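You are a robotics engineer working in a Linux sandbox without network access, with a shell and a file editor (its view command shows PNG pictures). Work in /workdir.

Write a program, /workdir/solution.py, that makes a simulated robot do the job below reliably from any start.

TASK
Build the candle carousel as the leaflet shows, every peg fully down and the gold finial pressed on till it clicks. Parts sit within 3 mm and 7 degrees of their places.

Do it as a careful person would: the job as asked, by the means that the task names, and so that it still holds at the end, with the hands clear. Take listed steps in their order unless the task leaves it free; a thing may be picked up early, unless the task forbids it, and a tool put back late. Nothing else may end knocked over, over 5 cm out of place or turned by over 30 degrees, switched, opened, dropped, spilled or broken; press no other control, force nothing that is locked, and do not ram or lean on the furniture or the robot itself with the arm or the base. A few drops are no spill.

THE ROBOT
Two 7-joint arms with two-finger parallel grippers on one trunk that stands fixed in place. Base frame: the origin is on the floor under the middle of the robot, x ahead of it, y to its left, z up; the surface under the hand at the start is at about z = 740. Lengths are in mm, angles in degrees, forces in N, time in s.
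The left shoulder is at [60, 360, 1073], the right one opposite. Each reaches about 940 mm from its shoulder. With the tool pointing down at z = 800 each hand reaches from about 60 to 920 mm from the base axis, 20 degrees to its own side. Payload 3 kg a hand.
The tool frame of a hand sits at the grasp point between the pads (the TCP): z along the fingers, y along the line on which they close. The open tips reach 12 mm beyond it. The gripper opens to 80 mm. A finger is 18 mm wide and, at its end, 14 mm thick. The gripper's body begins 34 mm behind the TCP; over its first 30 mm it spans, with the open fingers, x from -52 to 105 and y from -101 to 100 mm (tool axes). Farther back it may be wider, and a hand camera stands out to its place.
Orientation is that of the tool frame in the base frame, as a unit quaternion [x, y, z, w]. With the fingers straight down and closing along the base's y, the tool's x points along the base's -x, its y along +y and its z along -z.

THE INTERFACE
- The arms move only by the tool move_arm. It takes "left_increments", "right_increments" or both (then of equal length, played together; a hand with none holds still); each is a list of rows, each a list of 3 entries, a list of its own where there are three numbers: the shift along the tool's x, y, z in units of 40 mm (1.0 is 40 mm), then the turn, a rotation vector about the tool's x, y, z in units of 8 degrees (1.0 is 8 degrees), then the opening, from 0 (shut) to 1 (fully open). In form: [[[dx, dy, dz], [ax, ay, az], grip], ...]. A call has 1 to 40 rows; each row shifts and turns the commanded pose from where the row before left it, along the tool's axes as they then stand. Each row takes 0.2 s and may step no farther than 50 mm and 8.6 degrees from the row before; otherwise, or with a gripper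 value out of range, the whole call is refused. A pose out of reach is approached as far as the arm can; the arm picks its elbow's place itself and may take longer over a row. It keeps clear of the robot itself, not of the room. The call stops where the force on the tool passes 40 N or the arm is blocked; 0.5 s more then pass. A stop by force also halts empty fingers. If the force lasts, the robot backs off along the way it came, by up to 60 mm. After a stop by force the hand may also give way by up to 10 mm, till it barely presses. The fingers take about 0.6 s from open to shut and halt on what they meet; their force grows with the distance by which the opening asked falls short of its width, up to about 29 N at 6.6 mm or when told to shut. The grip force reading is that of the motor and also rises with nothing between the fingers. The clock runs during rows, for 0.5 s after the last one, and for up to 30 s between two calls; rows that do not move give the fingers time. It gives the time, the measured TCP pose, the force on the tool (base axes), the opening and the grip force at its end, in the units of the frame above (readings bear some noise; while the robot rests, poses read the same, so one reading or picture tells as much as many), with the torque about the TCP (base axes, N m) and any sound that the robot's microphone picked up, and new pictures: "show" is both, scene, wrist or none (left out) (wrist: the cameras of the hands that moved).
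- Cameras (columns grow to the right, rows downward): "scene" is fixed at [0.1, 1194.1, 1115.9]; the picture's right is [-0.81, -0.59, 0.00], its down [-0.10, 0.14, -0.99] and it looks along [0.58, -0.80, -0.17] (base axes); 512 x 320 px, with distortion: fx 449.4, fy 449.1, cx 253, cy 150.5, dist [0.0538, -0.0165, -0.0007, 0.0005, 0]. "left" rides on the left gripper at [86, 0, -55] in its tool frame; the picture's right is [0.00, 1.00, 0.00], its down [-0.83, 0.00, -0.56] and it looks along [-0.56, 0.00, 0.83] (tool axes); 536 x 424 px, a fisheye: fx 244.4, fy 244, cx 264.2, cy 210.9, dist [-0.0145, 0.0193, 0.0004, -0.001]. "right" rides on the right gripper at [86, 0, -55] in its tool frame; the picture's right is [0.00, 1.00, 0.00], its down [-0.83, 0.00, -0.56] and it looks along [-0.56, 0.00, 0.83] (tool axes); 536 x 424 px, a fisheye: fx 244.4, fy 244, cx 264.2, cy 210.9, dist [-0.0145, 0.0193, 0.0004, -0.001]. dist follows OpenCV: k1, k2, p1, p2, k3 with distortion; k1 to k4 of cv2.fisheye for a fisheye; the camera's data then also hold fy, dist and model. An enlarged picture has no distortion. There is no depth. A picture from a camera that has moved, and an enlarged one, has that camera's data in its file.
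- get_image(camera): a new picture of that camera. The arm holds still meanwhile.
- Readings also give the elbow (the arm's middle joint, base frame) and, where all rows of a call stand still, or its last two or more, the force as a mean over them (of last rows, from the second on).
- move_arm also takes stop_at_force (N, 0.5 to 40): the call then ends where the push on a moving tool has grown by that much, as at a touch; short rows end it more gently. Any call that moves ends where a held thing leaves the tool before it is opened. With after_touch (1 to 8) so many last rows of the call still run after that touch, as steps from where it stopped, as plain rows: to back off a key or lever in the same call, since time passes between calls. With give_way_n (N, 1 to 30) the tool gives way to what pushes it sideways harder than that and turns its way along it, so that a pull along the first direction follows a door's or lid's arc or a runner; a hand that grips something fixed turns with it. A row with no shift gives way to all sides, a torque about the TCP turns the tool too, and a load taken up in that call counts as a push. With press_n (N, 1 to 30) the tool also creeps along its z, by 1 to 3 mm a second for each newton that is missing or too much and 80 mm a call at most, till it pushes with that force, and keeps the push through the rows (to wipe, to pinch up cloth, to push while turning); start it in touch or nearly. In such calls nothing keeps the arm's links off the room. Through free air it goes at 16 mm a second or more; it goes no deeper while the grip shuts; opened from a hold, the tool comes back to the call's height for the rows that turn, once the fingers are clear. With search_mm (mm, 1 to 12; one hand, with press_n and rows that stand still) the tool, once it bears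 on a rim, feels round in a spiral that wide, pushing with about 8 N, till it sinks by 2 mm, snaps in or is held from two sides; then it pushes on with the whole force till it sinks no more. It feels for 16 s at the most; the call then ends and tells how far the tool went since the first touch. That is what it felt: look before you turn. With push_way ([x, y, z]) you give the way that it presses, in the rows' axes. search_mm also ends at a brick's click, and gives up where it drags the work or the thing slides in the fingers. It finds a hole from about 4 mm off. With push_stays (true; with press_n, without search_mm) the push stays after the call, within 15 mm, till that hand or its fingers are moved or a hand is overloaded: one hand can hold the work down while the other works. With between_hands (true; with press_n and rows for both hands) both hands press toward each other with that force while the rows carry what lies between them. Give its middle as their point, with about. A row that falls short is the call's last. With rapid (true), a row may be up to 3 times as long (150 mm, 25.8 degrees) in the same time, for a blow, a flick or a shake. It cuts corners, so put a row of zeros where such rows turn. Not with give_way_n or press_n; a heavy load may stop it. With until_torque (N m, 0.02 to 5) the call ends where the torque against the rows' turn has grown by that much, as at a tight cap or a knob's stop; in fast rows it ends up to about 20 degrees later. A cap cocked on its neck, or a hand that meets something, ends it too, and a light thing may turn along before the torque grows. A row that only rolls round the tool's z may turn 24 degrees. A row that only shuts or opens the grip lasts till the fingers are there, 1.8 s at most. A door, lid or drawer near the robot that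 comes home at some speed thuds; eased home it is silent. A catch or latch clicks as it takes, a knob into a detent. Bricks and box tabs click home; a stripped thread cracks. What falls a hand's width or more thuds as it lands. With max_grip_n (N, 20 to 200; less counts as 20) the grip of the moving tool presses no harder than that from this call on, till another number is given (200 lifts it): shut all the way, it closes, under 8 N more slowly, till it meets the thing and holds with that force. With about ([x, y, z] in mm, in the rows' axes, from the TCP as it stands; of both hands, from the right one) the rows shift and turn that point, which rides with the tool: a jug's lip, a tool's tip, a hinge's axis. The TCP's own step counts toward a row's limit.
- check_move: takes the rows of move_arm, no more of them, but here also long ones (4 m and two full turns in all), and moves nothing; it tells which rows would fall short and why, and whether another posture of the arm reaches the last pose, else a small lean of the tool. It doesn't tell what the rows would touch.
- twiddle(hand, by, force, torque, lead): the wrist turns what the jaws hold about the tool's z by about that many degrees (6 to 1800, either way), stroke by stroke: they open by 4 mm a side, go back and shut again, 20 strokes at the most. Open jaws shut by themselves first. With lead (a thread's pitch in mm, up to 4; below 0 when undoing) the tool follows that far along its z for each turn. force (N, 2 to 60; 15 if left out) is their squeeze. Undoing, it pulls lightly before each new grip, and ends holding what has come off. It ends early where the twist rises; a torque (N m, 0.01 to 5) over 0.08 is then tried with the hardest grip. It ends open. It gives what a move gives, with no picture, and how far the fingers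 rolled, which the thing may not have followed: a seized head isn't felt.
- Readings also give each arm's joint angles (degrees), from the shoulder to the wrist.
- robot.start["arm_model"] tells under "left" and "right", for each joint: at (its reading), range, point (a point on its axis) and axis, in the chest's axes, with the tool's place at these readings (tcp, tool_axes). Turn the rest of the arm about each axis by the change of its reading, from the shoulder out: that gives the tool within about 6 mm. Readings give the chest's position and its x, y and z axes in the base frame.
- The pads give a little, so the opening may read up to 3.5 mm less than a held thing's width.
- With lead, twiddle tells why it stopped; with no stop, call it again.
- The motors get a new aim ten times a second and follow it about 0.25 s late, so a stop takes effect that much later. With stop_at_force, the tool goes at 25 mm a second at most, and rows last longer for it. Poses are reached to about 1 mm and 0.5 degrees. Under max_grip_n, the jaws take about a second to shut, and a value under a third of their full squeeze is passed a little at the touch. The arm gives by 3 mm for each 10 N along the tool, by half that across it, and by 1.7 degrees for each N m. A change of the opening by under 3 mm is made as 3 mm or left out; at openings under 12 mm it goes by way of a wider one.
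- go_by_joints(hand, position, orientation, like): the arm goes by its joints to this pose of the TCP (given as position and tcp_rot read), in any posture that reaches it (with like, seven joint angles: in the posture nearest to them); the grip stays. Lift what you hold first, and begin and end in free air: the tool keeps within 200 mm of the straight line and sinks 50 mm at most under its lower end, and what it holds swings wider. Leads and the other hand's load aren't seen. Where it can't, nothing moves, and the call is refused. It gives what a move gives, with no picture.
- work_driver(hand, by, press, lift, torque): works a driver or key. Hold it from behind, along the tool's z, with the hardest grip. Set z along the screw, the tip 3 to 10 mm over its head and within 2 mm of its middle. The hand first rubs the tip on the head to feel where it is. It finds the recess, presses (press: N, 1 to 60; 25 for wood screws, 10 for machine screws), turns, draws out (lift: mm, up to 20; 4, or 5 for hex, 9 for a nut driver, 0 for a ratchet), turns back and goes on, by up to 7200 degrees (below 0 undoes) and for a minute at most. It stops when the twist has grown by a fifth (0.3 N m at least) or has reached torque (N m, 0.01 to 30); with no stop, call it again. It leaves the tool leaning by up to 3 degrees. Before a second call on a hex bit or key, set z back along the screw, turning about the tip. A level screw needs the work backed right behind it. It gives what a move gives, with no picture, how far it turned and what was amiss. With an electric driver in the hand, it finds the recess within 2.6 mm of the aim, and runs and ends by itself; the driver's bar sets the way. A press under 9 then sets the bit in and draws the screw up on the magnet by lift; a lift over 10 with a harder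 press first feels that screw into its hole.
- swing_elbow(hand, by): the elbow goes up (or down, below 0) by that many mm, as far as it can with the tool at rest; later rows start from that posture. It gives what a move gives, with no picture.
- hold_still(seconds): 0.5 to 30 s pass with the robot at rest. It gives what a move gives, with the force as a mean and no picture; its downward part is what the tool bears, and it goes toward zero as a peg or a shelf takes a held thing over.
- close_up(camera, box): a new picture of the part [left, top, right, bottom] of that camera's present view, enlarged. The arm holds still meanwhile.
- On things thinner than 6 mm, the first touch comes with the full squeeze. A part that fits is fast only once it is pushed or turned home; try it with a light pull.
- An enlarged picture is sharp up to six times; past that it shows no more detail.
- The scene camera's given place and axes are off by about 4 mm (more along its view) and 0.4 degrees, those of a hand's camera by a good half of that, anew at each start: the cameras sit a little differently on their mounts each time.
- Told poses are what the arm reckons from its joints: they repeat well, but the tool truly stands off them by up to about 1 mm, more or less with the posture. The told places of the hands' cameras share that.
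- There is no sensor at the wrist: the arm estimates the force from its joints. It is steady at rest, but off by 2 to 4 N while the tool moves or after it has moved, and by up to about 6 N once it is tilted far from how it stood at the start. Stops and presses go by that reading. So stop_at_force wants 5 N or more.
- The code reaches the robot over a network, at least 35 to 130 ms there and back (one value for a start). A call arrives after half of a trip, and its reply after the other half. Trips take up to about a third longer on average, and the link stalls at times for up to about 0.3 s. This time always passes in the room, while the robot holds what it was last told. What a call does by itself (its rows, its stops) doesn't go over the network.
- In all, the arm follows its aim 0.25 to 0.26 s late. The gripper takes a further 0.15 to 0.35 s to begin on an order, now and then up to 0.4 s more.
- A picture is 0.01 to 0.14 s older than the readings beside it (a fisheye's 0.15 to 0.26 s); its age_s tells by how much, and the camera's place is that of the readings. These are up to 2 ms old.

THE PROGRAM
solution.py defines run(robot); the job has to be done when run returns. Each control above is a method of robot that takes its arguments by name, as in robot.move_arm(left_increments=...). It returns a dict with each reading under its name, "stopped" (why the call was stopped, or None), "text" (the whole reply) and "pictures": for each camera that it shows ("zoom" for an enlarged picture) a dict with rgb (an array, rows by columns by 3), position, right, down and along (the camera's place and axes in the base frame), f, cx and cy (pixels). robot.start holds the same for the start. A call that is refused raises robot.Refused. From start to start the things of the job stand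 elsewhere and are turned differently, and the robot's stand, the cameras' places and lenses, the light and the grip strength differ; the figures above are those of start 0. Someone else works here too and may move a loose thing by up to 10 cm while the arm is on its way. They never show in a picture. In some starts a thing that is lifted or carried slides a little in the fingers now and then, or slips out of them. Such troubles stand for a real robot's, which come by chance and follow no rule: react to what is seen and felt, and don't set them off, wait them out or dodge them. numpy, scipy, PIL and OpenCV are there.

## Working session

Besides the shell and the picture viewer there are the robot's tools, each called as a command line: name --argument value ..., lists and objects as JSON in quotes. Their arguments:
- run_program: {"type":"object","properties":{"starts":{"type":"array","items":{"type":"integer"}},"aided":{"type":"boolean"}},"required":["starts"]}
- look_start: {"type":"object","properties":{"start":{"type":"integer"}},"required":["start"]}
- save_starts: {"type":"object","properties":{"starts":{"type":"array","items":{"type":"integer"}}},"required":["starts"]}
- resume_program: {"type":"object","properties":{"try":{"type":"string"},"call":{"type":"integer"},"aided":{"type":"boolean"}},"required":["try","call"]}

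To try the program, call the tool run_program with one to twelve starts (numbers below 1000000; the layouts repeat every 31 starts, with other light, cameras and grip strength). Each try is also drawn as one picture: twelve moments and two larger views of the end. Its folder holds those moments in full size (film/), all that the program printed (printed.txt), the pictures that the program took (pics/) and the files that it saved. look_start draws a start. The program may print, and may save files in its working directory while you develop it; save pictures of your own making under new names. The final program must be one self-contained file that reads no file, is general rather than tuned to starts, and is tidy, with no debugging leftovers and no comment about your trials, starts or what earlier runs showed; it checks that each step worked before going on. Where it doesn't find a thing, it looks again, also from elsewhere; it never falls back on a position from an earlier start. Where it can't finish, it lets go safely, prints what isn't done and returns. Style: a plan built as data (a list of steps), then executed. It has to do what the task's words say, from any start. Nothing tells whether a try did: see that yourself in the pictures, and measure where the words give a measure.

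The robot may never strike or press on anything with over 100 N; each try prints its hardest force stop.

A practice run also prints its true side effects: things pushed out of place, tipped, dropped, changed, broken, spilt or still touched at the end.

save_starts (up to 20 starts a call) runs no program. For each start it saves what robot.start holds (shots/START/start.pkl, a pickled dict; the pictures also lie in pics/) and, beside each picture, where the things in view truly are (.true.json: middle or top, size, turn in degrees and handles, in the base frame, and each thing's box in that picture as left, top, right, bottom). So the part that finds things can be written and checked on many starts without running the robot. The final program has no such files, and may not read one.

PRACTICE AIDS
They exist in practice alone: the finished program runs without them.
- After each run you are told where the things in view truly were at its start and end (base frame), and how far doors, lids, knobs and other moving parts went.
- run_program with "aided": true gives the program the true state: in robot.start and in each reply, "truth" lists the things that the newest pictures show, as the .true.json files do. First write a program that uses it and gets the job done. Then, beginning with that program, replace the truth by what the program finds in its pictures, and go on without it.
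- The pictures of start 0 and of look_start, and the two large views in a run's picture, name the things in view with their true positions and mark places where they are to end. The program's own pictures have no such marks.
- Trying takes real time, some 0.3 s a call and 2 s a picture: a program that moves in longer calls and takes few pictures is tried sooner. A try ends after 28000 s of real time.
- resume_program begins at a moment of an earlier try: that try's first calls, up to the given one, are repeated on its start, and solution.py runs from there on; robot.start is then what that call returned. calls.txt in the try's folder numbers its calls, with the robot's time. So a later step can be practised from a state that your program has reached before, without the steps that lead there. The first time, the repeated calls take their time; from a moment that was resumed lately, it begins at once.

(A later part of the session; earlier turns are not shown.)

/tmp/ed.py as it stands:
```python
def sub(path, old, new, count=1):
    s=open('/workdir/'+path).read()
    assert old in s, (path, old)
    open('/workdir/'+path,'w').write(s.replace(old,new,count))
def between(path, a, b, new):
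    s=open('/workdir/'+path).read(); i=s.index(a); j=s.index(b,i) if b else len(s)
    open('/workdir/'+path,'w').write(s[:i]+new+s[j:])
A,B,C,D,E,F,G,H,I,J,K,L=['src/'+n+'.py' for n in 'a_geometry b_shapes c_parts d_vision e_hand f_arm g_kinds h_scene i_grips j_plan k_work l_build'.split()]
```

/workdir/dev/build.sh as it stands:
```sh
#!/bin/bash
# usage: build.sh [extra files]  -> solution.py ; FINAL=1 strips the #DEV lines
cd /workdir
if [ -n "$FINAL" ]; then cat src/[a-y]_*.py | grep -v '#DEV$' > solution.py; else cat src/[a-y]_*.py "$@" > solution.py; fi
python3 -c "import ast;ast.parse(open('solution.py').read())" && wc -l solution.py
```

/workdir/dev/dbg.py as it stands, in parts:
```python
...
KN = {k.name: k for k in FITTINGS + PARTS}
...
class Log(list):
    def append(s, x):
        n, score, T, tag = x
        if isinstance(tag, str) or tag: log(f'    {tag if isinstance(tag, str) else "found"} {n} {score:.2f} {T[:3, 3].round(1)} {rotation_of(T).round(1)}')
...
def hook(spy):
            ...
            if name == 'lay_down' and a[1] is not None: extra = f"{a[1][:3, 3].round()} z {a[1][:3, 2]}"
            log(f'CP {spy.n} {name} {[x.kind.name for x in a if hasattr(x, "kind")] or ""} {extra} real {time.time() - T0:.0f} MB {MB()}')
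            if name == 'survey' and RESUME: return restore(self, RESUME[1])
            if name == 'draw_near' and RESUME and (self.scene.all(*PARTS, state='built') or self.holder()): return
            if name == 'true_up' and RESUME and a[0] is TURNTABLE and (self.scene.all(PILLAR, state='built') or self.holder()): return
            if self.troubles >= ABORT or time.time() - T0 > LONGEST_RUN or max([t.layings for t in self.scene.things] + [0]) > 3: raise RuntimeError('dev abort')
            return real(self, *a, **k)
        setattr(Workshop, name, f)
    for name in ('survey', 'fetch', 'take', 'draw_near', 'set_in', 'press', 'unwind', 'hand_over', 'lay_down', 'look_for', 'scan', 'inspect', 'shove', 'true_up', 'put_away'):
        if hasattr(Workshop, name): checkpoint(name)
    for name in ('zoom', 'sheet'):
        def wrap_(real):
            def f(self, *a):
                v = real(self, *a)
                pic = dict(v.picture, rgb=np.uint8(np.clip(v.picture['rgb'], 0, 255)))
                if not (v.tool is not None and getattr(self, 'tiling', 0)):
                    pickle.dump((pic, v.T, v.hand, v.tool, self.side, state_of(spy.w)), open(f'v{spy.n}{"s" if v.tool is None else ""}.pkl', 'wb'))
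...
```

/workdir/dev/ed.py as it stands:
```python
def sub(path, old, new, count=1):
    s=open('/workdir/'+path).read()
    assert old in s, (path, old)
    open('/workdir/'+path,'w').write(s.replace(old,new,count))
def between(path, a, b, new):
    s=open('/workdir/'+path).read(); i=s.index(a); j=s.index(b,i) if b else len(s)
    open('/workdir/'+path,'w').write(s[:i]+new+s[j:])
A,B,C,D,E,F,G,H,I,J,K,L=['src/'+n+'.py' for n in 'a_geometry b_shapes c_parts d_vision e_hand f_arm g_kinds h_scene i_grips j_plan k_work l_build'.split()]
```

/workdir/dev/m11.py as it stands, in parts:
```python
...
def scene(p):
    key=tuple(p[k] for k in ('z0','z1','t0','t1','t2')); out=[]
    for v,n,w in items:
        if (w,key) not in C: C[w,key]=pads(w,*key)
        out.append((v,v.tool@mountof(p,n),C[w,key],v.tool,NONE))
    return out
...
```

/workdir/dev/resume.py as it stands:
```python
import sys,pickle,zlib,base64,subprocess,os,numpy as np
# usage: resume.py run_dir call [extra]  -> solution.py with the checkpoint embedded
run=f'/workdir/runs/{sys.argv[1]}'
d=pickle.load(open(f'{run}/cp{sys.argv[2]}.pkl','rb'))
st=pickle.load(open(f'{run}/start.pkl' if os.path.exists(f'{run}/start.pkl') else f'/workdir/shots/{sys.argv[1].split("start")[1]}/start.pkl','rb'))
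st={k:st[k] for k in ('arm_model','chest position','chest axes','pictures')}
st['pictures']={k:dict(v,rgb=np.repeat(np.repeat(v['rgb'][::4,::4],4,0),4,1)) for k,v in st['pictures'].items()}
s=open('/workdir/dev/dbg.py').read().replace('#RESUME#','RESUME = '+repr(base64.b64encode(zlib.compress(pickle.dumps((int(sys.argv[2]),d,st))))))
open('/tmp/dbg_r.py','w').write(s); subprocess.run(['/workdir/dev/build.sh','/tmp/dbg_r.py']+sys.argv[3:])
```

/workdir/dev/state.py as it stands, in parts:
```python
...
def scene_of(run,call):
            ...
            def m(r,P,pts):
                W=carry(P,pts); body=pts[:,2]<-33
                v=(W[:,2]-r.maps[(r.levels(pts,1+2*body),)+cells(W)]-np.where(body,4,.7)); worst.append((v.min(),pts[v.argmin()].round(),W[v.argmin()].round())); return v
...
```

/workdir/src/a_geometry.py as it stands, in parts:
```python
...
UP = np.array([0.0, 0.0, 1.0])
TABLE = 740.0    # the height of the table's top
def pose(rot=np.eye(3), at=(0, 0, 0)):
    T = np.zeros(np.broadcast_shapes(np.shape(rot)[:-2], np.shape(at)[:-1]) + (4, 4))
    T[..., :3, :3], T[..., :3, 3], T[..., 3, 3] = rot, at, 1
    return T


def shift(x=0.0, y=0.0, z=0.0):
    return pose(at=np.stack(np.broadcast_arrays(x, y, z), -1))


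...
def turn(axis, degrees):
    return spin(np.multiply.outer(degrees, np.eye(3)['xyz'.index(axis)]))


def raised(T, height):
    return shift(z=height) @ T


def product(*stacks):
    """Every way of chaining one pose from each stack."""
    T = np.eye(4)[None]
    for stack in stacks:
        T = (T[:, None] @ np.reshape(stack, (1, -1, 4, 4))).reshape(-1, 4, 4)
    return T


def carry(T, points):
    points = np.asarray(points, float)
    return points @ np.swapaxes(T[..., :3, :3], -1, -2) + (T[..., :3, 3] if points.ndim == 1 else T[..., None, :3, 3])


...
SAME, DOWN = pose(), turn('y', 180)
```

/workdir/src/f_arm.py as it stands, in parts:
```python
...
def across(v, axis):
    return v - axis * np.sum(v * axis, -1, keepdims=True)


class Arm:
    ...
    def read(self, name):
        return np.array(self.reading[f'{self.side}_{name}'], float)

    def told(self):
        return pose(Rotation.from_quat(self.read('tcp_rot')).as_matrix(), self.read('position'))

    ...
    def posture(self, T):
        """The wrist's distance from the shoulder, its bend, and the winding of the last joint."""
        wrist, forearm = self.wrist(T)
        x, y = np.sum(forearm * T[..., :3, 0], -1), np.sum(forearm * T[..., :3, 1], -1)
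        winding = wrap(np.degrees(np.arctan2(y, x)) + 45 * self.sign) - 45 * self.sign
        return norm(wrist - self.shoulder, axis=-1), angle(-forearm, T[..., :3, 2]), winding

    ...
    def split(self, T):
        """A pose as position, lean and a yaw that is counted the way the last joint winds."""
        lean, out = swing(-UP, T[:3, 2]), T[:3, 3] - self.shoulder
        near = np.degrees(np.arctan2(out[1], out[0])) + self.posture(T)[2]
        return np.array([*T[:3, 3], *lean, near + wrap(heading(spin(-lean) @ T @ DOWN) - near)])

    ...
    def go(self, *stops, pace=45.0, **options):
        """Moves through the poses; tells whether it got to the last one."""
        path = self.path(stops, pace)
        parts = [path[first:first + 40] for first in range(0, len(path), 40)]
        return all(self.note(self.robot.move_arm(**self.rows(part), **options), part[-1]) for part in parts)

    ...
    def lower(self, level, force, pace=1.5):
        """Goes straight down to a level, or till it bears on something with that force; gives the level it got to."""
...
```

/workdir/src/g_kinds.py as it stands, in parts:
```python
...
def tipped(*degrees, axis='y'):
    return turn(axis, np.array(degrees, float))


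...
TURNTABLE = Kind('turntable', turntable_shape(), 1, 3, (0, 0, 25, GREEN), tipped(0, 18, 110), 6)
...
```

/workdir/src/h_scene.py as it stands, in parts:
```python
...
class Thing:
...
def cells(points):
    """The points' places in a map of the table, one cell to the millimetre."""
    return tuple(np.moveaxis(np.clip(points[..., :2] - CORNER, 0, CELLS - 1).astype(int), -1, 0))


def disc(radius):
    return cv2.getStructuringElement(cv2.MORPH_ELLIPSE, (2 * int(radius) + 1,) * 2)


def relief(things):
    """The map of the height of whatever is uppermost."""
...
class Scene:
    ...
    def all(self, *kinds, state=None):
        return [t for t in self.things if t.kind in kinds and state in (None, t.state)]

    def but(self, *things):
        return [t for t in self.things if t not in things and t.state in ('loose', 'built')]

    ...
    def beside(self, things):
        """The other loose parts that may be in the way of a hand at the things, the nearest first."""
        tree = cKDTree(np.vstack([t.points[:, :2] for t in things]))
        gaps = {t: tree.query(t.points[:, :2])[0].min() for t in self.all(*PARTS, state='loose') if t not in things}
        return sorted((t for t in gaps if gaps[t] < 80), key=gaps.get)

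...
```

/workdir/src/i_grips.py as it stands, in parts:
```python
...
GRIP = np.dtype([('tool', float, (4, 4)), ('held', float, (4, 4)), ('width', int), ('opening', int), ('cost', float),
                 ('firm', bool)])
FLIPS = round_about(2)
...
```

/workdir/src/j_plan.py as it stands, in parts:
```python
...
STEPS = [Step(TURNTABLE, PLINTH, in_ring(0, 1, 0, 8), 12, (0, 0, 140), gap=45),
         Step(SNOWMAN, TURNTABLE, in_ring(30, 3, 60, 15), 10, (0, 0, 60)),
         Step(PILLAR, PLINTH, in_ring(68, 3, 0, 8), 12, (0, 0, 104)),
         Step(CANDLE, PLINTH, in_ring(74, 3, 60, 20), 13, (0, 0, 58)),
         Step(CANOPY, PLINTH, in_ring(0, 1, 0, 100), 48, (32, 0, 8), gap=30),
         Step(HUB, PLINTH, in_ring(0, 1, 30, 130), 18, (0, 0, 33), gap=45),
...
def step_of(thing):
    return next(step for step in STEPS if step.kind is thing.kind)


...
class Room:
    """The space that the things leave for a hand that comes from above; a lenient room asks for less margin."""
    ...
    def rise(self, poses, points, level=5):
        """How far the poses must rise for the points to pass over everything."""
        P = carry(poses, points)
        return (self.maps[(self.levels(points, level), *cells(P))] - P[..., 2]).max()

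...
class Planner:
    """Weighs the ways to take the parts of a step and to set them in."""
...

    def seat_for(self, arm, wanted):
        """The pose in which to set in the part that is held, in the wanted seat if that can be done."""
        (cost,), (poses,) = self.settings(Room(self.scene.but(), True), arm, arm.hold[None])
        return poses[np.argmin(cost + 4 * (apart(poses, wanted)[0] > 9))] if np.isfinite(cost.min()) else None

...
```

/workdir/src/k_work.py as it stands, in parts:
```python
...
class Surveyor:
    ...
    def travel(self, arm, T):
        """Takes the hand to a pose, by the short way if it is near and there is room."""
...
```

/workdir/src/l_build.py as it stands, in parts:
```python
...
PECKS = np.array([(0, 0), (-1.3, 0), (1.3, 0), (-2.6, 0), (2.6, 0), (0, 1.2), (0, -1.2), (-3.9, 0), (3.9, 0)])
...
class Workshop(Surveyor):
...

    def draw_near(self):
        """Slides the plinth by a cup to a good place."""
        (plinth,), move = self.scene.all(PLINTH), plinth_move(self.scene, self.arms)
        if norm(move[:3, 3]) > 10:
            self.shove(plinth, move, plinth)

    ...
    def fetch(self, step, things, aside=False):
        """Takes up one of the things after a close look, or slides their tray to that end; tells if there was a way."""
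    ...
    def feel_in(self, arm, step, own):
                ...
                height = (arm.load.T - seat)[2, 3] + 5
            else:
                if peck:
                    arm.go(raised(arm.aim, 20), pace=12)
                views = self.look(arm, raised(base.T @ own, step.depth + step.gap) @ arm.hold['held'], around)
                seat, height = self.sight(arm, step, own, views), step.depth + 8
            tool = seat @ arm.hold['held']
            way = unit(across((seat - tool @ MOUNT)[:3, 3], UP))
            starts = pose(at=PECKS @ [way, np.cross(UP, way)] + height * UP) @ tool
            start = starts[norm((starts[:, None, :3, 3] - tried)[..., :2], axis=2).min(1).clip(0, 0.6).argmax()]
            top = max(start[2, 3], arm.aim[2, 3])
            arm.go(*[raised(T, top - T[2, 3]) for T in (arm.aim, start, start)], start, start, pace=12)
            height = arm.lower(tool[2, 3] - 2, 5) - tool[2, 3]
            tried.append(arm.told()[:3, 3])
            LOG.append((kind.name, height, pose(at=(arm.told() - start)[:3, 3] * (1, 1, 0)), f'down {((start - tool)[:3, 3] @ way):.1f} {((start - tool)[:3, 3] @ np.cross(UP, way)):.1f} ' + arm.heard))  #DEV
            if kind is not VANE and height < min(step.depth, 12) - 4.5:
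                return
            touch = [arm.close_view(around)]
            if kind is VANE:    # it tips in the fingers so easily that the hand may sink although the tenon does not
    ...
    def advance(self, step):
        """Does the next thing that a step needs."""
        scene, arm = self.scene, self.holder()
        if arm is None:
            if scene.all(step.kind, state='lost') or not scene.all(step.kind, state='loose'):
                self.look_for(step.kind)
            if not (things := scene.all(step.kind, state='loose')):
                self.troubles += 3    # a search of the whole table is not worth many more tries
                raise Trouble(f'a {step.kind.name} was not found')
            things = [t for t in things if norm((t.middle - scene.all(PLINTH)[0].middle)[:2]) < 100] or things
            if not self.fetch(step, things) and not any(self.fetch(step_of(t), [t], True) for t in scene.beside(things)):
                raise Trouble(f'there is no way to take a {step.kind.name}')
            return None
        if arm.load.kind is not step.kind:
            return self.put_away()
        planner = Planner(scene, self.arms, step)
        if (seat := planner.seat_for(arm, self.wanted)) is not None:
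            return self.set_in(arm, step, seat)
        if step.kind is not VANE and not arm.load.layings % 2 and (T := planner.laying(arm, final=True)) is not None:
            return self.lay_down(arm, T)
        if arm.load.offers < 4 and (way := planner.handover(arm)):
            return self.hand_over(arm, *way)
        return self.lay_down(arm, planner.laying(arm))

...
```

```bash
cd /workdir; cat > /tmp/e4.py <<'E'
exec(open('/workdir/dev/ed.py').read())
sub(J,'''    def seat_for(self, arm, wanted):''','''    def raking(self, arm, thing):
        """The pose in which shut fingers bear on a thing that is too far off, and the slide that draws it in; or None."""
        others, points, heights = Room(self.scene.but(thing)), thing.points[::5], relief([thing])
        slides = np.mgrid[-50:1:10, -40:41:10, 0:1].reshape(3, -1).T
        free = [v for v in slides if others.rise(pose(at=np.linspace(0.2, 1, 5)[:, None] * v), points, 0) < 2 or not v.any()]
        slide = pose(at=min(free, key=lambda v: norm(thing.middle + v - arm.shoulder)))
        tops = points[np.abs(points[:, 2] - [heights[cells(points)], cv2.erode(heights, disc(4))[cells(points)]]).max(0) < 3]
        turns = product(turn('z', np.arange(-45, 46, 15)), tipped(-15, -30, -45), FLIPS, DOWN)
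        tops = tops[::1 + len(tops) // 60]
        tools = product(pose(at=tops), turns @ shift(9 * np.sign(turns[:, 2, 0]), 0, -12)).reshape(len(tops), len(turns), 4, 4)
        shut, cost = np.zeros(len(tops), GRIP), norm((tops - thing.middle)[:, None, :2], axis=2) / 10
        cost = others.cost(arm, slide @ tools, shut, Room(self.scene.but(), True).cost(arm, raised(tools, 5), shut, cost))
        return (tools.reshape(-1, 4, 4)[cost.argmin()], slide) if np.isfinite(cost).any() else None

    def seat_for(self, arm, wanted):''')
sub(L,'''    def draw_near(self):''','''    def rake(self, thing):
        """Draws a thing that is too far off toward the robot with the fingertips; tells if there was a way."""
        arm = min(self.arms, key=lambda arm: norm(thing.middle - arm.shoulder))
        way = norm(thing.middle - arm.shoulder) > 870 and Planner(self.scene, self.arms, step_of(thing)).raking(arm, thing)
        if way:
            (tool, slide), arm.opening = way, 0
            self.travel(arm, raised(tool, 15))
            arm.lower(tool[2, 3] - 30, 6)
            pressing = raised(arm.told(), -2)
            arm.go(pressing, pressing, slide @ pressing, slide @ pressing, pace=4, stop_at_force=20)
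            thing.T = pose(at=across((arm.told() - pressing)[:3, 3], UP)) @ thing.T
            arm.failures.append(tool)
            arm.go(arm.aim @ shift(z=-40), pace=6)
        return bool(way)

    def draw_near(self):''')
sub(L,'''            if not self.fetch(step, things) and not any(self.fetch(step_of(t), [t], True) for t in scene.beside(things)):
                raise''','''            if not (self.fetch(step, things) or any(map(self.rake, things))
                    or any(self.fetch(step_of(t), [t], True) for t in scene.beside(things))):
                raise''')
sub(L,'''            starts = pose(at=PECKS @ [way, np.cross(UP, way)] + height * UP) @ tool
            start = starts[norm((starts[:, None, :3, 3] - tried)[..., :2], axis=2).min(1).clip(0, 0.6).argmax()]
''','''            axes = np.array([way, np.cross(UP, way)])
            starts = pose(at=PECKS @ axes + height * UP) @ tool
            start = starts[norm((starts[:, None, :3, 3] - tried) @ axes.T / (1, 0.55), axis=2).min(1).clip(0, 1).argmax()]
''')
sub('dev/dbg.py',"'shove', 'true_up'","'shove', 'rake', 'true_up'")
E
python /tmp/e4.py; dev/build.sh dev/dbg.py; cat > dev/t_rake.py <<'E'
import sys,time
exec(open('/workdir/dev/state.py').read())
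sc,arms=scene_of('029_start128',91)
arm=arms[0]; t=sc.all(TURNTABLE)[0]
t0=time.time(); tool,slide=Planner(sc,arms,STEPS[0]).raking(arm,t); print(tool,slide[:3,3],carry(inv(t.T),tool[:3,3]),arm.posture(tool),time.time()-t0)
sc.things=[]
for kind in [KN[n] for n in sys.argv[1].split(',')]:
    pl=Planner.__new__(Planner); pl.scene=sc
    for ri,rest in enumerate(kind.rests[:3]):
        line=[]
        for dist in map(int,sys.argv[2].split(',')):
            ok=''
            for yaw in np.arange(0,360,60)+7:
                T=turn('z',yaw)@rest; T=shift(z=TABLE-carry(T,kind.points)[:,2].min())@T
                P=carry(T,kind.points); m=(P.min(0)+P.max(0))/2
                x=60+np.sqrt(dist**2-(1073-m[2])**2)
                T=shift(x-m[0],360-m[1])@T; t=Thing(kind,T); sc.things=[t]
                ok+='-' if pl.raking(arm,t) is None else 'R'
            line.append(f'{dist}:{ok}')
        print(kind.name,ri,*line,flush=True)
E
python dev/t_rake.py turntable,hub,snowman,canopy,vane 935,950,965,980
```

```text
2438 solution.py
[[  0.5    0.71   0.5  923.86]
 [  0.5   -0.71   0.5  398.07]
 [  0.71  -0.    -0.71 787.44]
 [  0.     0.     0.     1.  ]] [-50. -30.   0.] [-39.   -10.74  38.56] (np.float64(708.6171701557797), np.float64(37.261469937825325), np.float64(-93.37486772031656)) 0.31019091606140137
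turntable 0 935:RRRRRR 950:RRRRRR 965:RRRRRR 980:------
turntable 1 935:RRRRRR 950:RRRRRR 965:RRR--R 980:------
turntable 2 935:RRR-RR 950:R-R-RR 965:R----- 980:------
hub 0 935:RRRRRR 950:RRRRRR 965:R-R-RR 980:------
hub 1 935:RRRRRR 950:RRRRRR 965:R-RR-R 980:------
hub 2 935:RRRRRR 950:RRRRRR 965:------ 980:------
snowman 0 935:RRRRRR 950:R---R- 965:------ 980:------
snowman 1 935:RRRRRR 950:RRRRRR 965:---R-- 980:------
snowman 2 935:RRRRRR 950:RRRRRR 965:------ 980:------
canopy 0 935:RRRRRR 950:RRRRRR 965:RRRRRR 980:RRRRRR
vane 0 935:RRRRRR 950:RRRRRR 965:R-RRRR 980:R-RR--
vane 1 935:RRR-RR 950:RRR-RR 965:R-R--R 980:R-R---
vane 2 935:RRRRRR 950:RRRRRR 965:R-RRR- 980:---R--
```

```bash
cd /workdir; cat > /tmp/e5.py <<'E'
exec(open('/workdir/dev/ed.py').read())
sub(J,'''        slides = np.mgrid[-50:1:10, -40:41:10, 0:1].reshape(3, -1).T
        free = [v for v in slides if others.rise(pose(at=np.linspace(0.2, 1, 5)[:, None] * v), points, 0) < 2 or not v.any()]
''','''        slides, sole = np.mgrid[-50:1:5, -40:41:10, 0:1].reshape(3, -1).T, np.minimum(points, (np.inf, np.inf, points[:, 2].min()))
        free = [v for v in slides if others.rise(pose(at=np.linspace(0.2, 1, 5)[:, None] * v), sole, 0) < 3 or not v.any()]
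''')
E
python /tmp/e5.py; dev/build.sh dev/dbg.py; python dev/t_rake.py hub 950; cat > /tmp/stop.py <<'E'
LONGEST_RUN = 260
E
python dev/resume.py 029_start128 82 /tmp/stop.py; tail -3 solution.py
```

```text
2438 solution.py
[[ -0.84  -0.26   0.48 935.7 ]
 [ -0.22   0.97   0.13 396.85]
 [ -0.5    0.    -0.87 785.33]
 [  0.     0.     0.     1.  ]] [-15. -30.   0.] [-27.29  -8.01  39.73] (np.float64(715.2024557881163), np.float64(32.08825172198233), np.float64(21.896210640784005)) 0.31156325340270996
hub 0 950:RRRRRR
hub 1 950:RRRRRR
hub 2 950:RRRRRR
2439 solution.py
        log(traceback.format_exc()); print(traceback.format_exc()[-600:])
    pickle.dump(state_of(spy.w), open('end.pkl', 'wb')); print('built', len(spy.w.scene.all(*PARTS, state='built')), 'real', round(time.time() - T0), 'MB', __import__('resource').getrusage(0).ru_maxrss // 1024)
LONGEST_RUN = 260
```

resume_program --try "029_start128" --call 82

```text
start 128: the program ran to its end; ended at 177 s after 26 calls; force stops 0; side effects: none; picture: runs/030_start128/film.png
truly, at the start (base frame, mm): carousel plinth middle [724.0, 52.0, 756.0], turned -81.0 degrees; carousel turntable middle [903.0, 371.0, 810.0], turned -109.0 degrees; carousel snowman middle [588.0, 245.0, 770.0], turned 23.0 degrees; carousel snowman middle [884.0, 154.0, 751.0], turned 0.0 degrees; carousel snowman middle [693.0, 282.0, 759.0], turned 90.0 degrees; carousel pillar middle [630.0, 440.0, 801.0], turned -90.0 degrees; carousel pillar middle [685.0, 440.0, 801.0], turned -90.0 degrees; carousel pillar middle [740.0, 440.0, 801.0], turned -90.0 degrees; carousel canopy middle [767.0, 298.0, 760.0], turned -90.0 degrees; vane hub middle [847.0, -327.0, 764.0], turned 158.0 degrees; carousel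 vane middle [586.0, -156.0, 754.0], turned -110.0 degrees; carousel vane middle [661.0, -156.0, 763.0], turned -98.0 degrees; carousel vane middle [711.0, -163.0, 763.0], turned -98.0 degrees; carousel vane middle [760.0, -171.0, 763.0], turned -98.0 degrees; carousel vane middle [810.0, -178.0, 763.0], turned -98.0 degrees; carousel vane middle [859.0, -185.0, 763.0], turned -98.0 degrees
truly, at the end (base frame, mm): carousel plinth middle [640.0, 66.0, 756.0], turned -81.0 degrees; carousel turntable middle [970.0, 373.0, 807.0], turned -90.0 degrees; carousel snowman middle [588.0, 245.0, 770.0], turned 23.0 degrees; carousel snowman middle [884.0, 154.0, 751.0], turned 0.0 degrees; carousel snowman middle [693.0, 282.0, 759.0], turned 90.0 degrees; carousel pillar middle [630.0, 440.0, 801.0], turned -90.0 degrees; carousel pillar middle [685.0, 440.0, 801.0], turned -90.0 degrees; carousel pillar middle [740.0, 440.0, 801.0], turned -90.0 degrees; carousel canopy middle [767.0, 298.0, 760.0], turned -90.0 degrees; vane hub middle [847.0, -327.0, 764.0], turned 158.0 degrees; carousel vane middle [586.0, -156.0, 754.0], turned -110.0 degrees; carousel vane middle [661.0, -156.0, 763.0], turned -98.0 degrees; carousel vane middle [711.0, -163.0, 763.0], turned -98.0 degrees; carousel vane middle [760.0, -171.0, 763.0], turned -98.0 degrees; carousel vane middle [810.0, -178.0, 763.0], turned -98.0 degrees; carousel vane middle [859.0, -185.0, 763.0], turned -98.0 degrees
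on(self, *arguments)
    ~~~~~~^^^^^^^^^^^^^^^^^^
  File "solution.py", line 2241, in advance
    if not (self.fetch(step, things) or any(map(self.rake, things))
                                        ~~~^^^^^^^^^^^^^^^^^^^^^^^^
  File "solution.py", line 2402, in f
    if self.troubles >= ABORT or time.time() - T0 > LONGEST_RUN or max([t.layings for t in self.scene.things] + [0]) > 3: raise RuntimeError('dev abort')
                                                                                                                          ^^^^^^^^^^^^^^^^^^^^^^^^^^^^^^^
RuntimeError: dev abort

built 0 real 281 MB 294
```

```bash
cd /workdir; cut -c1-170 runs/030_start128/log.txt | grep -v "^3" | head -60
```

```text
2   #83 t132.8 r n0 [ 620.7 -540.3 1139.3] F[ 0.1 -1.   1.4] w33.3 q[ -8   5 -11 102   1  73 -18] {'seconds': 0.5}  
1 CP 83 survey   real 196 MB (115, 116)
1 CP 83 draw_near   real 196 MB (115, 116)
1 CP 83 fetch ['turntable']  real 196 MB (165, 113)
2   #85 t137.4 l n12 [919.4 355.  889.3] F[-1.6 -0.1  1. ] w79.5    
2   #86 picture
2   #87 t139.1 l n5 [919.7 393.1 888.8] F[-1.6 -0.3  1.1] w79.5    
2   #88 picture
1     review turntable 0.85 [951.9 390.6 739.7] [ -9.3  15.2 -18.5]
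2   #89 t141.5 l n5 [919.8 356.1 889.1] F[-1.4  0.4 -0.3] w79.5    
2   #90 picture
2   #91 t143.3 l n5 [919.4 393.6 889.2] F[-1.6 -0.4  0.1] w79.5    
2   #92 picture
1     review turntable 0.82 [951.5 390.5 740. ] [ -9.3  15.2 -18.4]
1 CP 92 rake ['turntable']  real 218 MB (294, 127)
2   #94 t147.7 l n11 [935.4 396.5 801. ] F[-1.   0.2  0.8] w0.0    
2   #95 t151.7 l n31 [936.5 396.4 781.6] F[-2.1 -0.2  1.2] w0.0 q[  4  83 -15  37   8  32  16] {'stop_at_force': 6} stopped in row 17 (left hand): the force on the tool c
2   #96 t153.3 l n18 [937.1 396.5 781.5] F[-1.1  1.   0. ] w0.0 q[  4  83 -15  37   8  32  16] {'stop_at_force': 6} stopped in row 5 (left hand): the force on the tool ch
2   #97 t156.3 l n12 [921.5 366.9 779.3] F[-0.4 -0.2  0.3] w0.0  {'stop_at_force': 20}  
2   #98 t158.3 l n7 [901.9 361.1 813.3] F[-1.   0.9  0.3] w0.0    
1 CP 98 fetch ['turntable']  real 245 MB (294, 134)
2   #100 t165.3 l n30 [921.1 394.1 844. ] F[-1.7 -0.6  1.4] w32.0 q[ 14  68 -31  64 -60   7 -82]   
2   #101 picture
2   #102 t167.1 l n5 [937.3 360.5 844.3] F[-2.  -0.8  1.8] w32.0    
2   #103 picture
1     review turntable 0.05 [940.3 362.8 737.3] [ -3.1   9.1 -12.8]
1     again turntable 0.75 [957.4 390.9 739.2] [  11.5   17.9 -108.3]
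2   #105 t174.8 l n26 [956.6 388.8 899.3] F[-1.5  0.   0.7] w26.0 q[ -4  67   3  54  -1  18 -29]   
2   #106 picture
2   #107 t176.5 l n5 [943.7 353.1 899.2] F[-1.6 -0.1  0.1] w26.0    
2   #108 picture
1     review turntable 0.73 [957.3 390.1 739.7] [  -0.3   20.2 -105.6]
1 CP 108 rake ['turntable']  real 281 MB (294, 134)
1 Traceback (most recent call last):
  File "solution.py", line 2435, in run
    real_run(spy)
    ~~~~~~~~^^^^^
  File "solution.py", line 2338, in run
    if skipped or not any(work.attempt(task.action, *task.arguments) for _ in range(task.tries)):
                      ~~~^^^^^^^^^^^^^^^^^^^^^^^^^^^^^^^^^^^^^^^^^^^^^^^^^^^^^^^^^^^^^^^^^^^^^^^
  File "solution.py", line 2338, in <genexpr>
    if skipped or not any(work.attempt(task.action, *task.arguments) for _ in range(task.tries)):
                          ~~~~~~~~~~~~^^^^^^^^^^^^^^^^^^^^^^^^^^^^^^
  File "solution.py", line 2261, in attempt
    action(self, *arguments)
    ~~~~~~^^^^^^^^^^^^^^^^^^
  File "solution.py", line 2279, in build
    self.attempt(Workshop.advance, step)
    ~~~~~~~~~~~~^^^^^^^^^^^^^^^^^^^^^^^^
  File "solution.py", line 2261, in attempt
    action(self, *arguments)
    ~~~~~~^^^^^^^^^^^^^^^^^^
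  File "solution.py", line 2241, in advance
    if not (self.fetch(step, things) or any(map(self.rake, things))
                                        ~~~^^^^^^^^^^^^^^^^^^^^^^^^
  File "solution.py", line 2402, in f
    if self.troubles >= ABORT or time.time() - T0 > LONGEST_RUN or max([t.layings for t in self.scene.things] + [0]) > 3: raise RuntimeError('dev abort')
                                                                                                                          ^^^^^^^^^^^^^^^^^^^^^^^^^^^^^^^
RuntimeError: dev abort
```

```bash
cd /workdir; cat > /tmp/e6.py <<'E'
exec(open('/workdir/dev/ed.py').read())
between(J,"    def raking(self, arm, thing):","    def seat_for(",'''    def raking(self, arm, thing):
        """The pose in which shut fingers bear on a thing that is too far off, and the slide that draws it in; or None."""
        others, points, heights = Room(self.scene.but(thing)), thing.points[::5], relief([thing])
        slides, sole = np.mgrid[-50:1:5, -40:41:10, 0:1].reshape(3, -1).T, points * (1, 1, 0) + points[:, 2].min() * UP
        free = [v for v in slides if others.rise(pose(at=np.linspace(0.2, 1, 5)[:, None] * v), sole, 0) < 3 or not v.any()]
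        slide = pose(at=min(free, key=lambda v: norm(thing.middle + v - arm.shoulder) + 0.5 * norm(v)))
        tops = points[np.abs(points[:, 2] - [heights[cells(points)], cv2.erode(heights, disc(4))[cells(points)]]).max(0) < 3]
        tops, turns = tops[::1 + len(tops) // 90], product(turn('z', np.arange(-60, 61, 15)), tipped(-15, -30, -45), FLIPS, DOWN)
        tools = pose(at=tops[:, None]) @ turns @ shift(9 * np.sign(turns[:, 2, 0]), 0, -12)
        shut, cost = np.zeros(len(tops), GRIP), norm((tops - thing.middle)[:, None, :2], axis=2) / 10
        cost = others.cost(arm, slide @ tools, shut, Room(self.scene.but(), True).cost(arm, raised(tools, 5), shut, cost))
        if thing.kind is TURNTABLE:    # it tips over on its peg, and the axle needs room for that
            swung = Room([replace(thing, T=pose(at=thing.T[:3, 3] - 15 * UP) @ turn('y', -lean)) for lean in (0, 4, 8, 12)])
            cost += np.minimum(swung.cost(arm, tools, shut, 0), 9)
        return (tools.reshape(-1, 4, 4)[cost.argmin()], slide) if np.isfinite(cost).any() else None

''')
between(L,"            self.travel(arm, raised(tool, 15))\n            arm.lower(tool[2, 3] - 30, 6)","            arm.failures.append(tool)\n            arm.go(arm.aim @ shift(z=-40)",'''            self.travel(arm, raised(tool, 15))
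            arm.lower(tool[2, 3] - 30, 6)
            start = arm.aim
            arm.go(*[start] * 5, *[slide @ start] * 3, pace=4, press_n=7, push_way=(-start[2, :3]).tolist())
            thing.T = pose(at=across((arm.told() - start)[:3, 3], UP)) @ thing.T
''')
E
python /tmp/e6.py; dev/build.sh dev/dbg.py; python dev/t_rake.py hub 950; cat > /tmp/stop.py <<'E'
LONGEST_RUN = 200
E
python dev/resume.py 029_start128 82 /tmp/stop.py
```

```text
2440 solution.py
[[  0.61   0.5    0.61 934.05]
 [  0.35  -0.87   0.35 359.75]
 [  0.71  -0.    -0.71 788.98]
 [  0.     0.     0.     1.  ]] [-15.   0.   0.] [-17.24 -43.92  38.51] (np.float64(705.3818576757716), np.float64(25.718118172204946), np.float64(-102.10726311139169)) 0.3838489055633545
hub 0 950:RRRRRR
hub 1 950:RRRRRR
hub 2 950:RRRRRR
2441 solution.py
```

resume_program --try "029_start128" --call 82

```text
start 128: the program ran to its end; ended at 246 s after 64 calls; force stops 0; side effects: none; picture: runs/031_start128/film.png
truly, at the start (base frame, mm): carousel plinth middle [724.0, 52.0, 756.0], turned -81.0 degrees; carousel turntable middle [903.0, 371.0, 810.0], turned -109.0 degrees; carousel snowman middle [588.0, 245.0, 770.0], turned 23.0 degrees; carousel snowman middle [884.0, 154.0, 751.0], turned 0.0 degrees; carousel snowman middle [693.0, 282.0, 759.0], turned 90.0 degrees; carousel pillar middle [630.0, 440.0, 801.0], turned -90.0 degrees; carousel pillar middle [685.0, 440.0, 801.0], turned -90.0 degrees; carousel pillar middle [740.0, 440.0, 801.0], turned -90.0 degrees; carousel canopy middle [767.0, 298.0, 760.0], turned -90.0 degrees; vane hub middle [847.0, -327.0, 764.0], turned 158.0 degrees; carousel vane middle [586.0, -156.0, 754.0], turned -110.0 degrees; carousel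 vane middle [661.0, -156.0, 763.0], turned -98.0 degrees; carousel vane middle [711.0, -163.0, 763.0], turned -98.0 degrees; carousel vane middle [760.0, -171.0, 763.0], turned -98.0 degrees; carousel vane middle [810.0, -178.0, 763.0], turned -98.0 degrees; carousel vane middle [859.0, -185.0, 763.0], turned -98.0 degrees
truly, at the end (base frame, mm): carousel plinth middle [640.0, 66.0, 756.0], turned -81.0 degrees; carousel turntable middle [640.0, 66.0, 818.0], turned 158.0 degrees; carousel snowman middle [611.0, 62.0, 793.0], turned -86.0 degrees; carousel snowman middle [884.0, 154.0, 751.0], turned 0.0 degrees; carousel snowman middle [693.0, 282.0, 759.0], turned 90.0 degrees; carousel pillar middle [630.0, 440.0, 801.0], turned -90.0 degrees; carousel pillar middle [685.0, 440.0, 801.0], turned -90.0 degrees; carousel pillar middle [740.0, 440.0, 801.0], turned -90.0 degrees; carousel canopy middle [767.0, 298.0, 760.0], turned -90.0 degrees; vane hub middle [847.0, -327.0, 764.0], turned 158.0 degrees; carousel vane middle [586.0, -156.0, 754.0], turned -110.0 degrees; carousel vane middle [661.0, -156.0, 763.0], turned -98.0 degrees; carousel vane middle [711.0, -163.0, 763.0], turned -98.0 degrees; carousel vane middle [760.0, -171.0, 763.0], turned -98.0 degrees; carousel vane middle [810.0, -178.0, 763.0], turned -98.0 degrees; carousel vane middle [859.0, -185.0, 763.0], turned -98.0 degrees
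 line 2263, in attempt
    action(self, *arguments)
    ~~~~~~^^^^^^^^^^^^^^^^^^
  File "solution.py", line 2243, in advance
    if not (self.fetch(step, things) or any(map(self.rake, things))
            ~~~~~~~~~~^^^^^^^^^^^^^^
  File "solution.py", line 2404, in f
    if self.troubles >= ABORT or time.time() - T0 > LONGEST_RUN or max([t.layings for t in self.scene.things] + [0]) > 3: raise RuntimeError('dev abort')
                                                                                                                          ^^^^^^^^^^^^^^^^^^^^^^^^^^^^^^^
RuntimeError: dev abort

built 2 real 206 MB 295
```

```bash
cd /workdir; cut -c1-190 runs/031_start128/log.txt | grep -v "^3" | grep -v picture | head -50
```

```text
2   #83 t132.8 r n0 [ 620.8 -540.2 1139.4] F[ 0.1 -1.   1.4] w33.3 q[ -8   5 -11 102   1  73 -18] {'seconds': 0.5}  
1 CP 83 survey   real 2 MB (116, 116)
1 CP 83 draw_near   real 2 MB (116, 116)
1 CP 83 fetch ['turntable']  real 2 MB (166, 113)
2   #85 t137.1 l n12 [919.3 355.3 888.8] F[-1.2 -0.8  1.1] w79.5    
2   #87 t138.8 l n5 [919.3 393.  888.9] F[-1.3  0.6  1.8] w79.5    
1     review turntable 0.86 [951.9 390.5 739.8] [ -9.3  15.2 -18.5]
2   #89 t141.2 l n5 [919.9 355.4 889.3] F[-1.7  0.9  0.5] w79.5    
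2   #91 t142.9 l n5 [920.1 393.6 889.1] F[-0.9 -0.4  1. ] w79.5    
1     review turntable 0.85 [951.9 390.6 739.8] [ -9.3  15.2 -18.5]
1 CP 92 rake ['turntable']  real 18 MB (295, 132)
2   #94 t151.3 l n29 [934.5 359.2 804.1] F[-0.3 -0.9  1.2] w0.0 q[   5   74   -9   51  -45   23 -108]   
2   #95 t156.9 l n30 [934.5 358.5 773. ] F[-0.8 -1.2  0.9] w0.0 q[   5   80   -9   45  -44   23 -108] {'stop_at_force': 6} stopped in row 25 (left hand): the force on the tool changed 
2   #96 t158.5 l n10 [934.5 358.7 772.9] F[-1.5 -0.5  1. ] w0.0  {'stop_at_force': 6} stopped in row 5 (left hand): the force on the tool changed  
2   #97 t161.3 l n11 [920.2 358.7 771.5] F[ 0.8 -0.3  5.9] w0.0  {'press_n': 7}  
2   #98 t163.3 l n7 [894.7 345.2 795.1] F[-0.5 -0.7  0.1] w0.0    
1 CP 98 fetch ['turntable']  real 44 MB (295, 127)
2   #100 t170.3 l n29 [942.5 439.  849.3] F[-2.5 -0.8  1.2] w32.0 q[-13  70  15  57  11  12 -23]   
2   #102 t172.0 l n5 [940.5 401.6 848.1] F[-1.7  1.1  1.1] w32.0    
1     review turntable 0.06 [940.9 388.  734.1] [ -4.7   9.7 -14.6]
1     again turntable 0.82 [942.6 393.4 739.9] [16.5 -6.3 -0.8]
1 CP 103 take  left turntable at [939. 385. 767.] tilt 42 twist 0 w6 firm True [ -0.97  -0.26 123.73] real 60 MB (295, 169)
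2   #105 t177.2 l n13 [915.6 350.  874.1] F[-0.9  0.4  1.1] w15.9    
2   #106 t178.2 l n2 [915.6 350.1 874. ] F[-0.8  0.3  0.9] w15.9    
2   #107 t180.6 l n9 [928.4 358.  857.5] F[-1.3 -0.3  1.8] w15.9  {'stop_at_force': 8}  
2   #108 t181.8 l n1 [928.6 358.2 857.5] F[-1.2  0.3  0.3] w5.4    
2   #109 t183.0 l n3 [928.5 358.2 873.5] F[-0.7  0.  -0.8] w5.4    
2   #110 t184.2 l n3 [928.6 358.  903.2] F[-0.6 -0.4 -0.1] w5.4    
1     grip w5.4 turntable 0.77 [ 0.9 -0.3 -0.1] [-0.1 -0.4 -0.2]
1 CP 111 set_in ['turntable'] [640.  65. 747.] tilt 30 blind 4.0 real 74 MB (295, 169)
2   #113 t190.8 l n27 [676.6  62.7 927.2] F[-1.2 -1.3 -0.3] w5.4 q[ -6  34  31 102  18  42 -90]   
2   #115 t192.6 l n5 [639.5  66.5 926.5] F[-2.9 -1.2  0.8] w5.4    
1     grip w5.4 turntable 0.69 [-0.1  0.1 -0.1] [0.  0.1 0. ]
1     base plinth 0.58 [0.4 0.3 0.3] [-0.  -0.1 -0.1]
2   #117 t195.5 l n8 [639.5  66.7 890.4] F[-1.3 -0.7  1.1] w5.4    
2   #118 t199.1 l n15 [640.   66.  870.5] F[-1.8  0.   4.9] w5.4 q[ -7  35  32 111  20  33 -94] {'stop_at_force': 5}  
1     down 0.0 0.0  turntable -0.41 [-0.1 -0.3 -0. ] [0. 0. 0.]
2   #119 t200.5 l n1 [639.9  66.1 870.5] F[-1.4 -0.2  0.6] w15.4    
2   #120 t202.2 l n6 [639.7  66.1 902.9] F[-1.   0.1  2.2] w15.4    
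1     seated turntable 0.68 [ 0.1 -0.4 -0.6] [0.1 0.  0.1]
1 CP 121 fetch ['snowman']  real 123 MB (295, 158)
2   #123 t209.4 l n26 [ 620.   539.7 1139.4] F[-0.6 -0.5  0.4] w15.4 q[-28   5  11 102  -1  73 -17]   
2   #125 t216.6 r n30 [556.  217.8 827.6] F[2.  0.1 2.5] w39.3 q[ 29  53  22  85  17  32 -78]   
2   #127 t218.3 r n5 [592.4 227.  828. ] F[1.  0.3 2.2] w39.3    
1     review snowman 0.75 [587.4 245.6 738.7] [ -0.2   0.  -11.5]
1 CP 128 take  right snowman at [588. 245. 772.] tilt 30 twist 0 w19 firm True [-7.    0.   43.73] real 152 MB (295, 200)
2   #129 t220.9 r n4 [591.9 227.4 827.9] F[1.7 1.7 1.5] w29.3    
2   #130 t222.1 r n3 [591.5 227.5 801.5] F[1.3 0.6 2.2] w29.3    
2   #131 t224.4 r n9 [589.1 238.5 782.7] F[ 0.9 -0.7  2. ] w29.3  {'stop_at_force': 8}  
2   #132 t225.6 r n1 [589.  238.5 782.8] F[ 0.9 -0.7  2. ] w18.1    
```

```bash
cd /workdir; dev/build.sh dev/dbg.py; grep -c RESUME solution.py; tail -1 solution.py | cut -c1-60; du -sh runs; df -h /workdir | tail -1
```

```text
2440 solution.py
8
    pickle.dump(state_of(spy.w), open('end.pkl', 'wb')); pri
13G	runs
/dev/vda        252G   14G   68G  17% /
```

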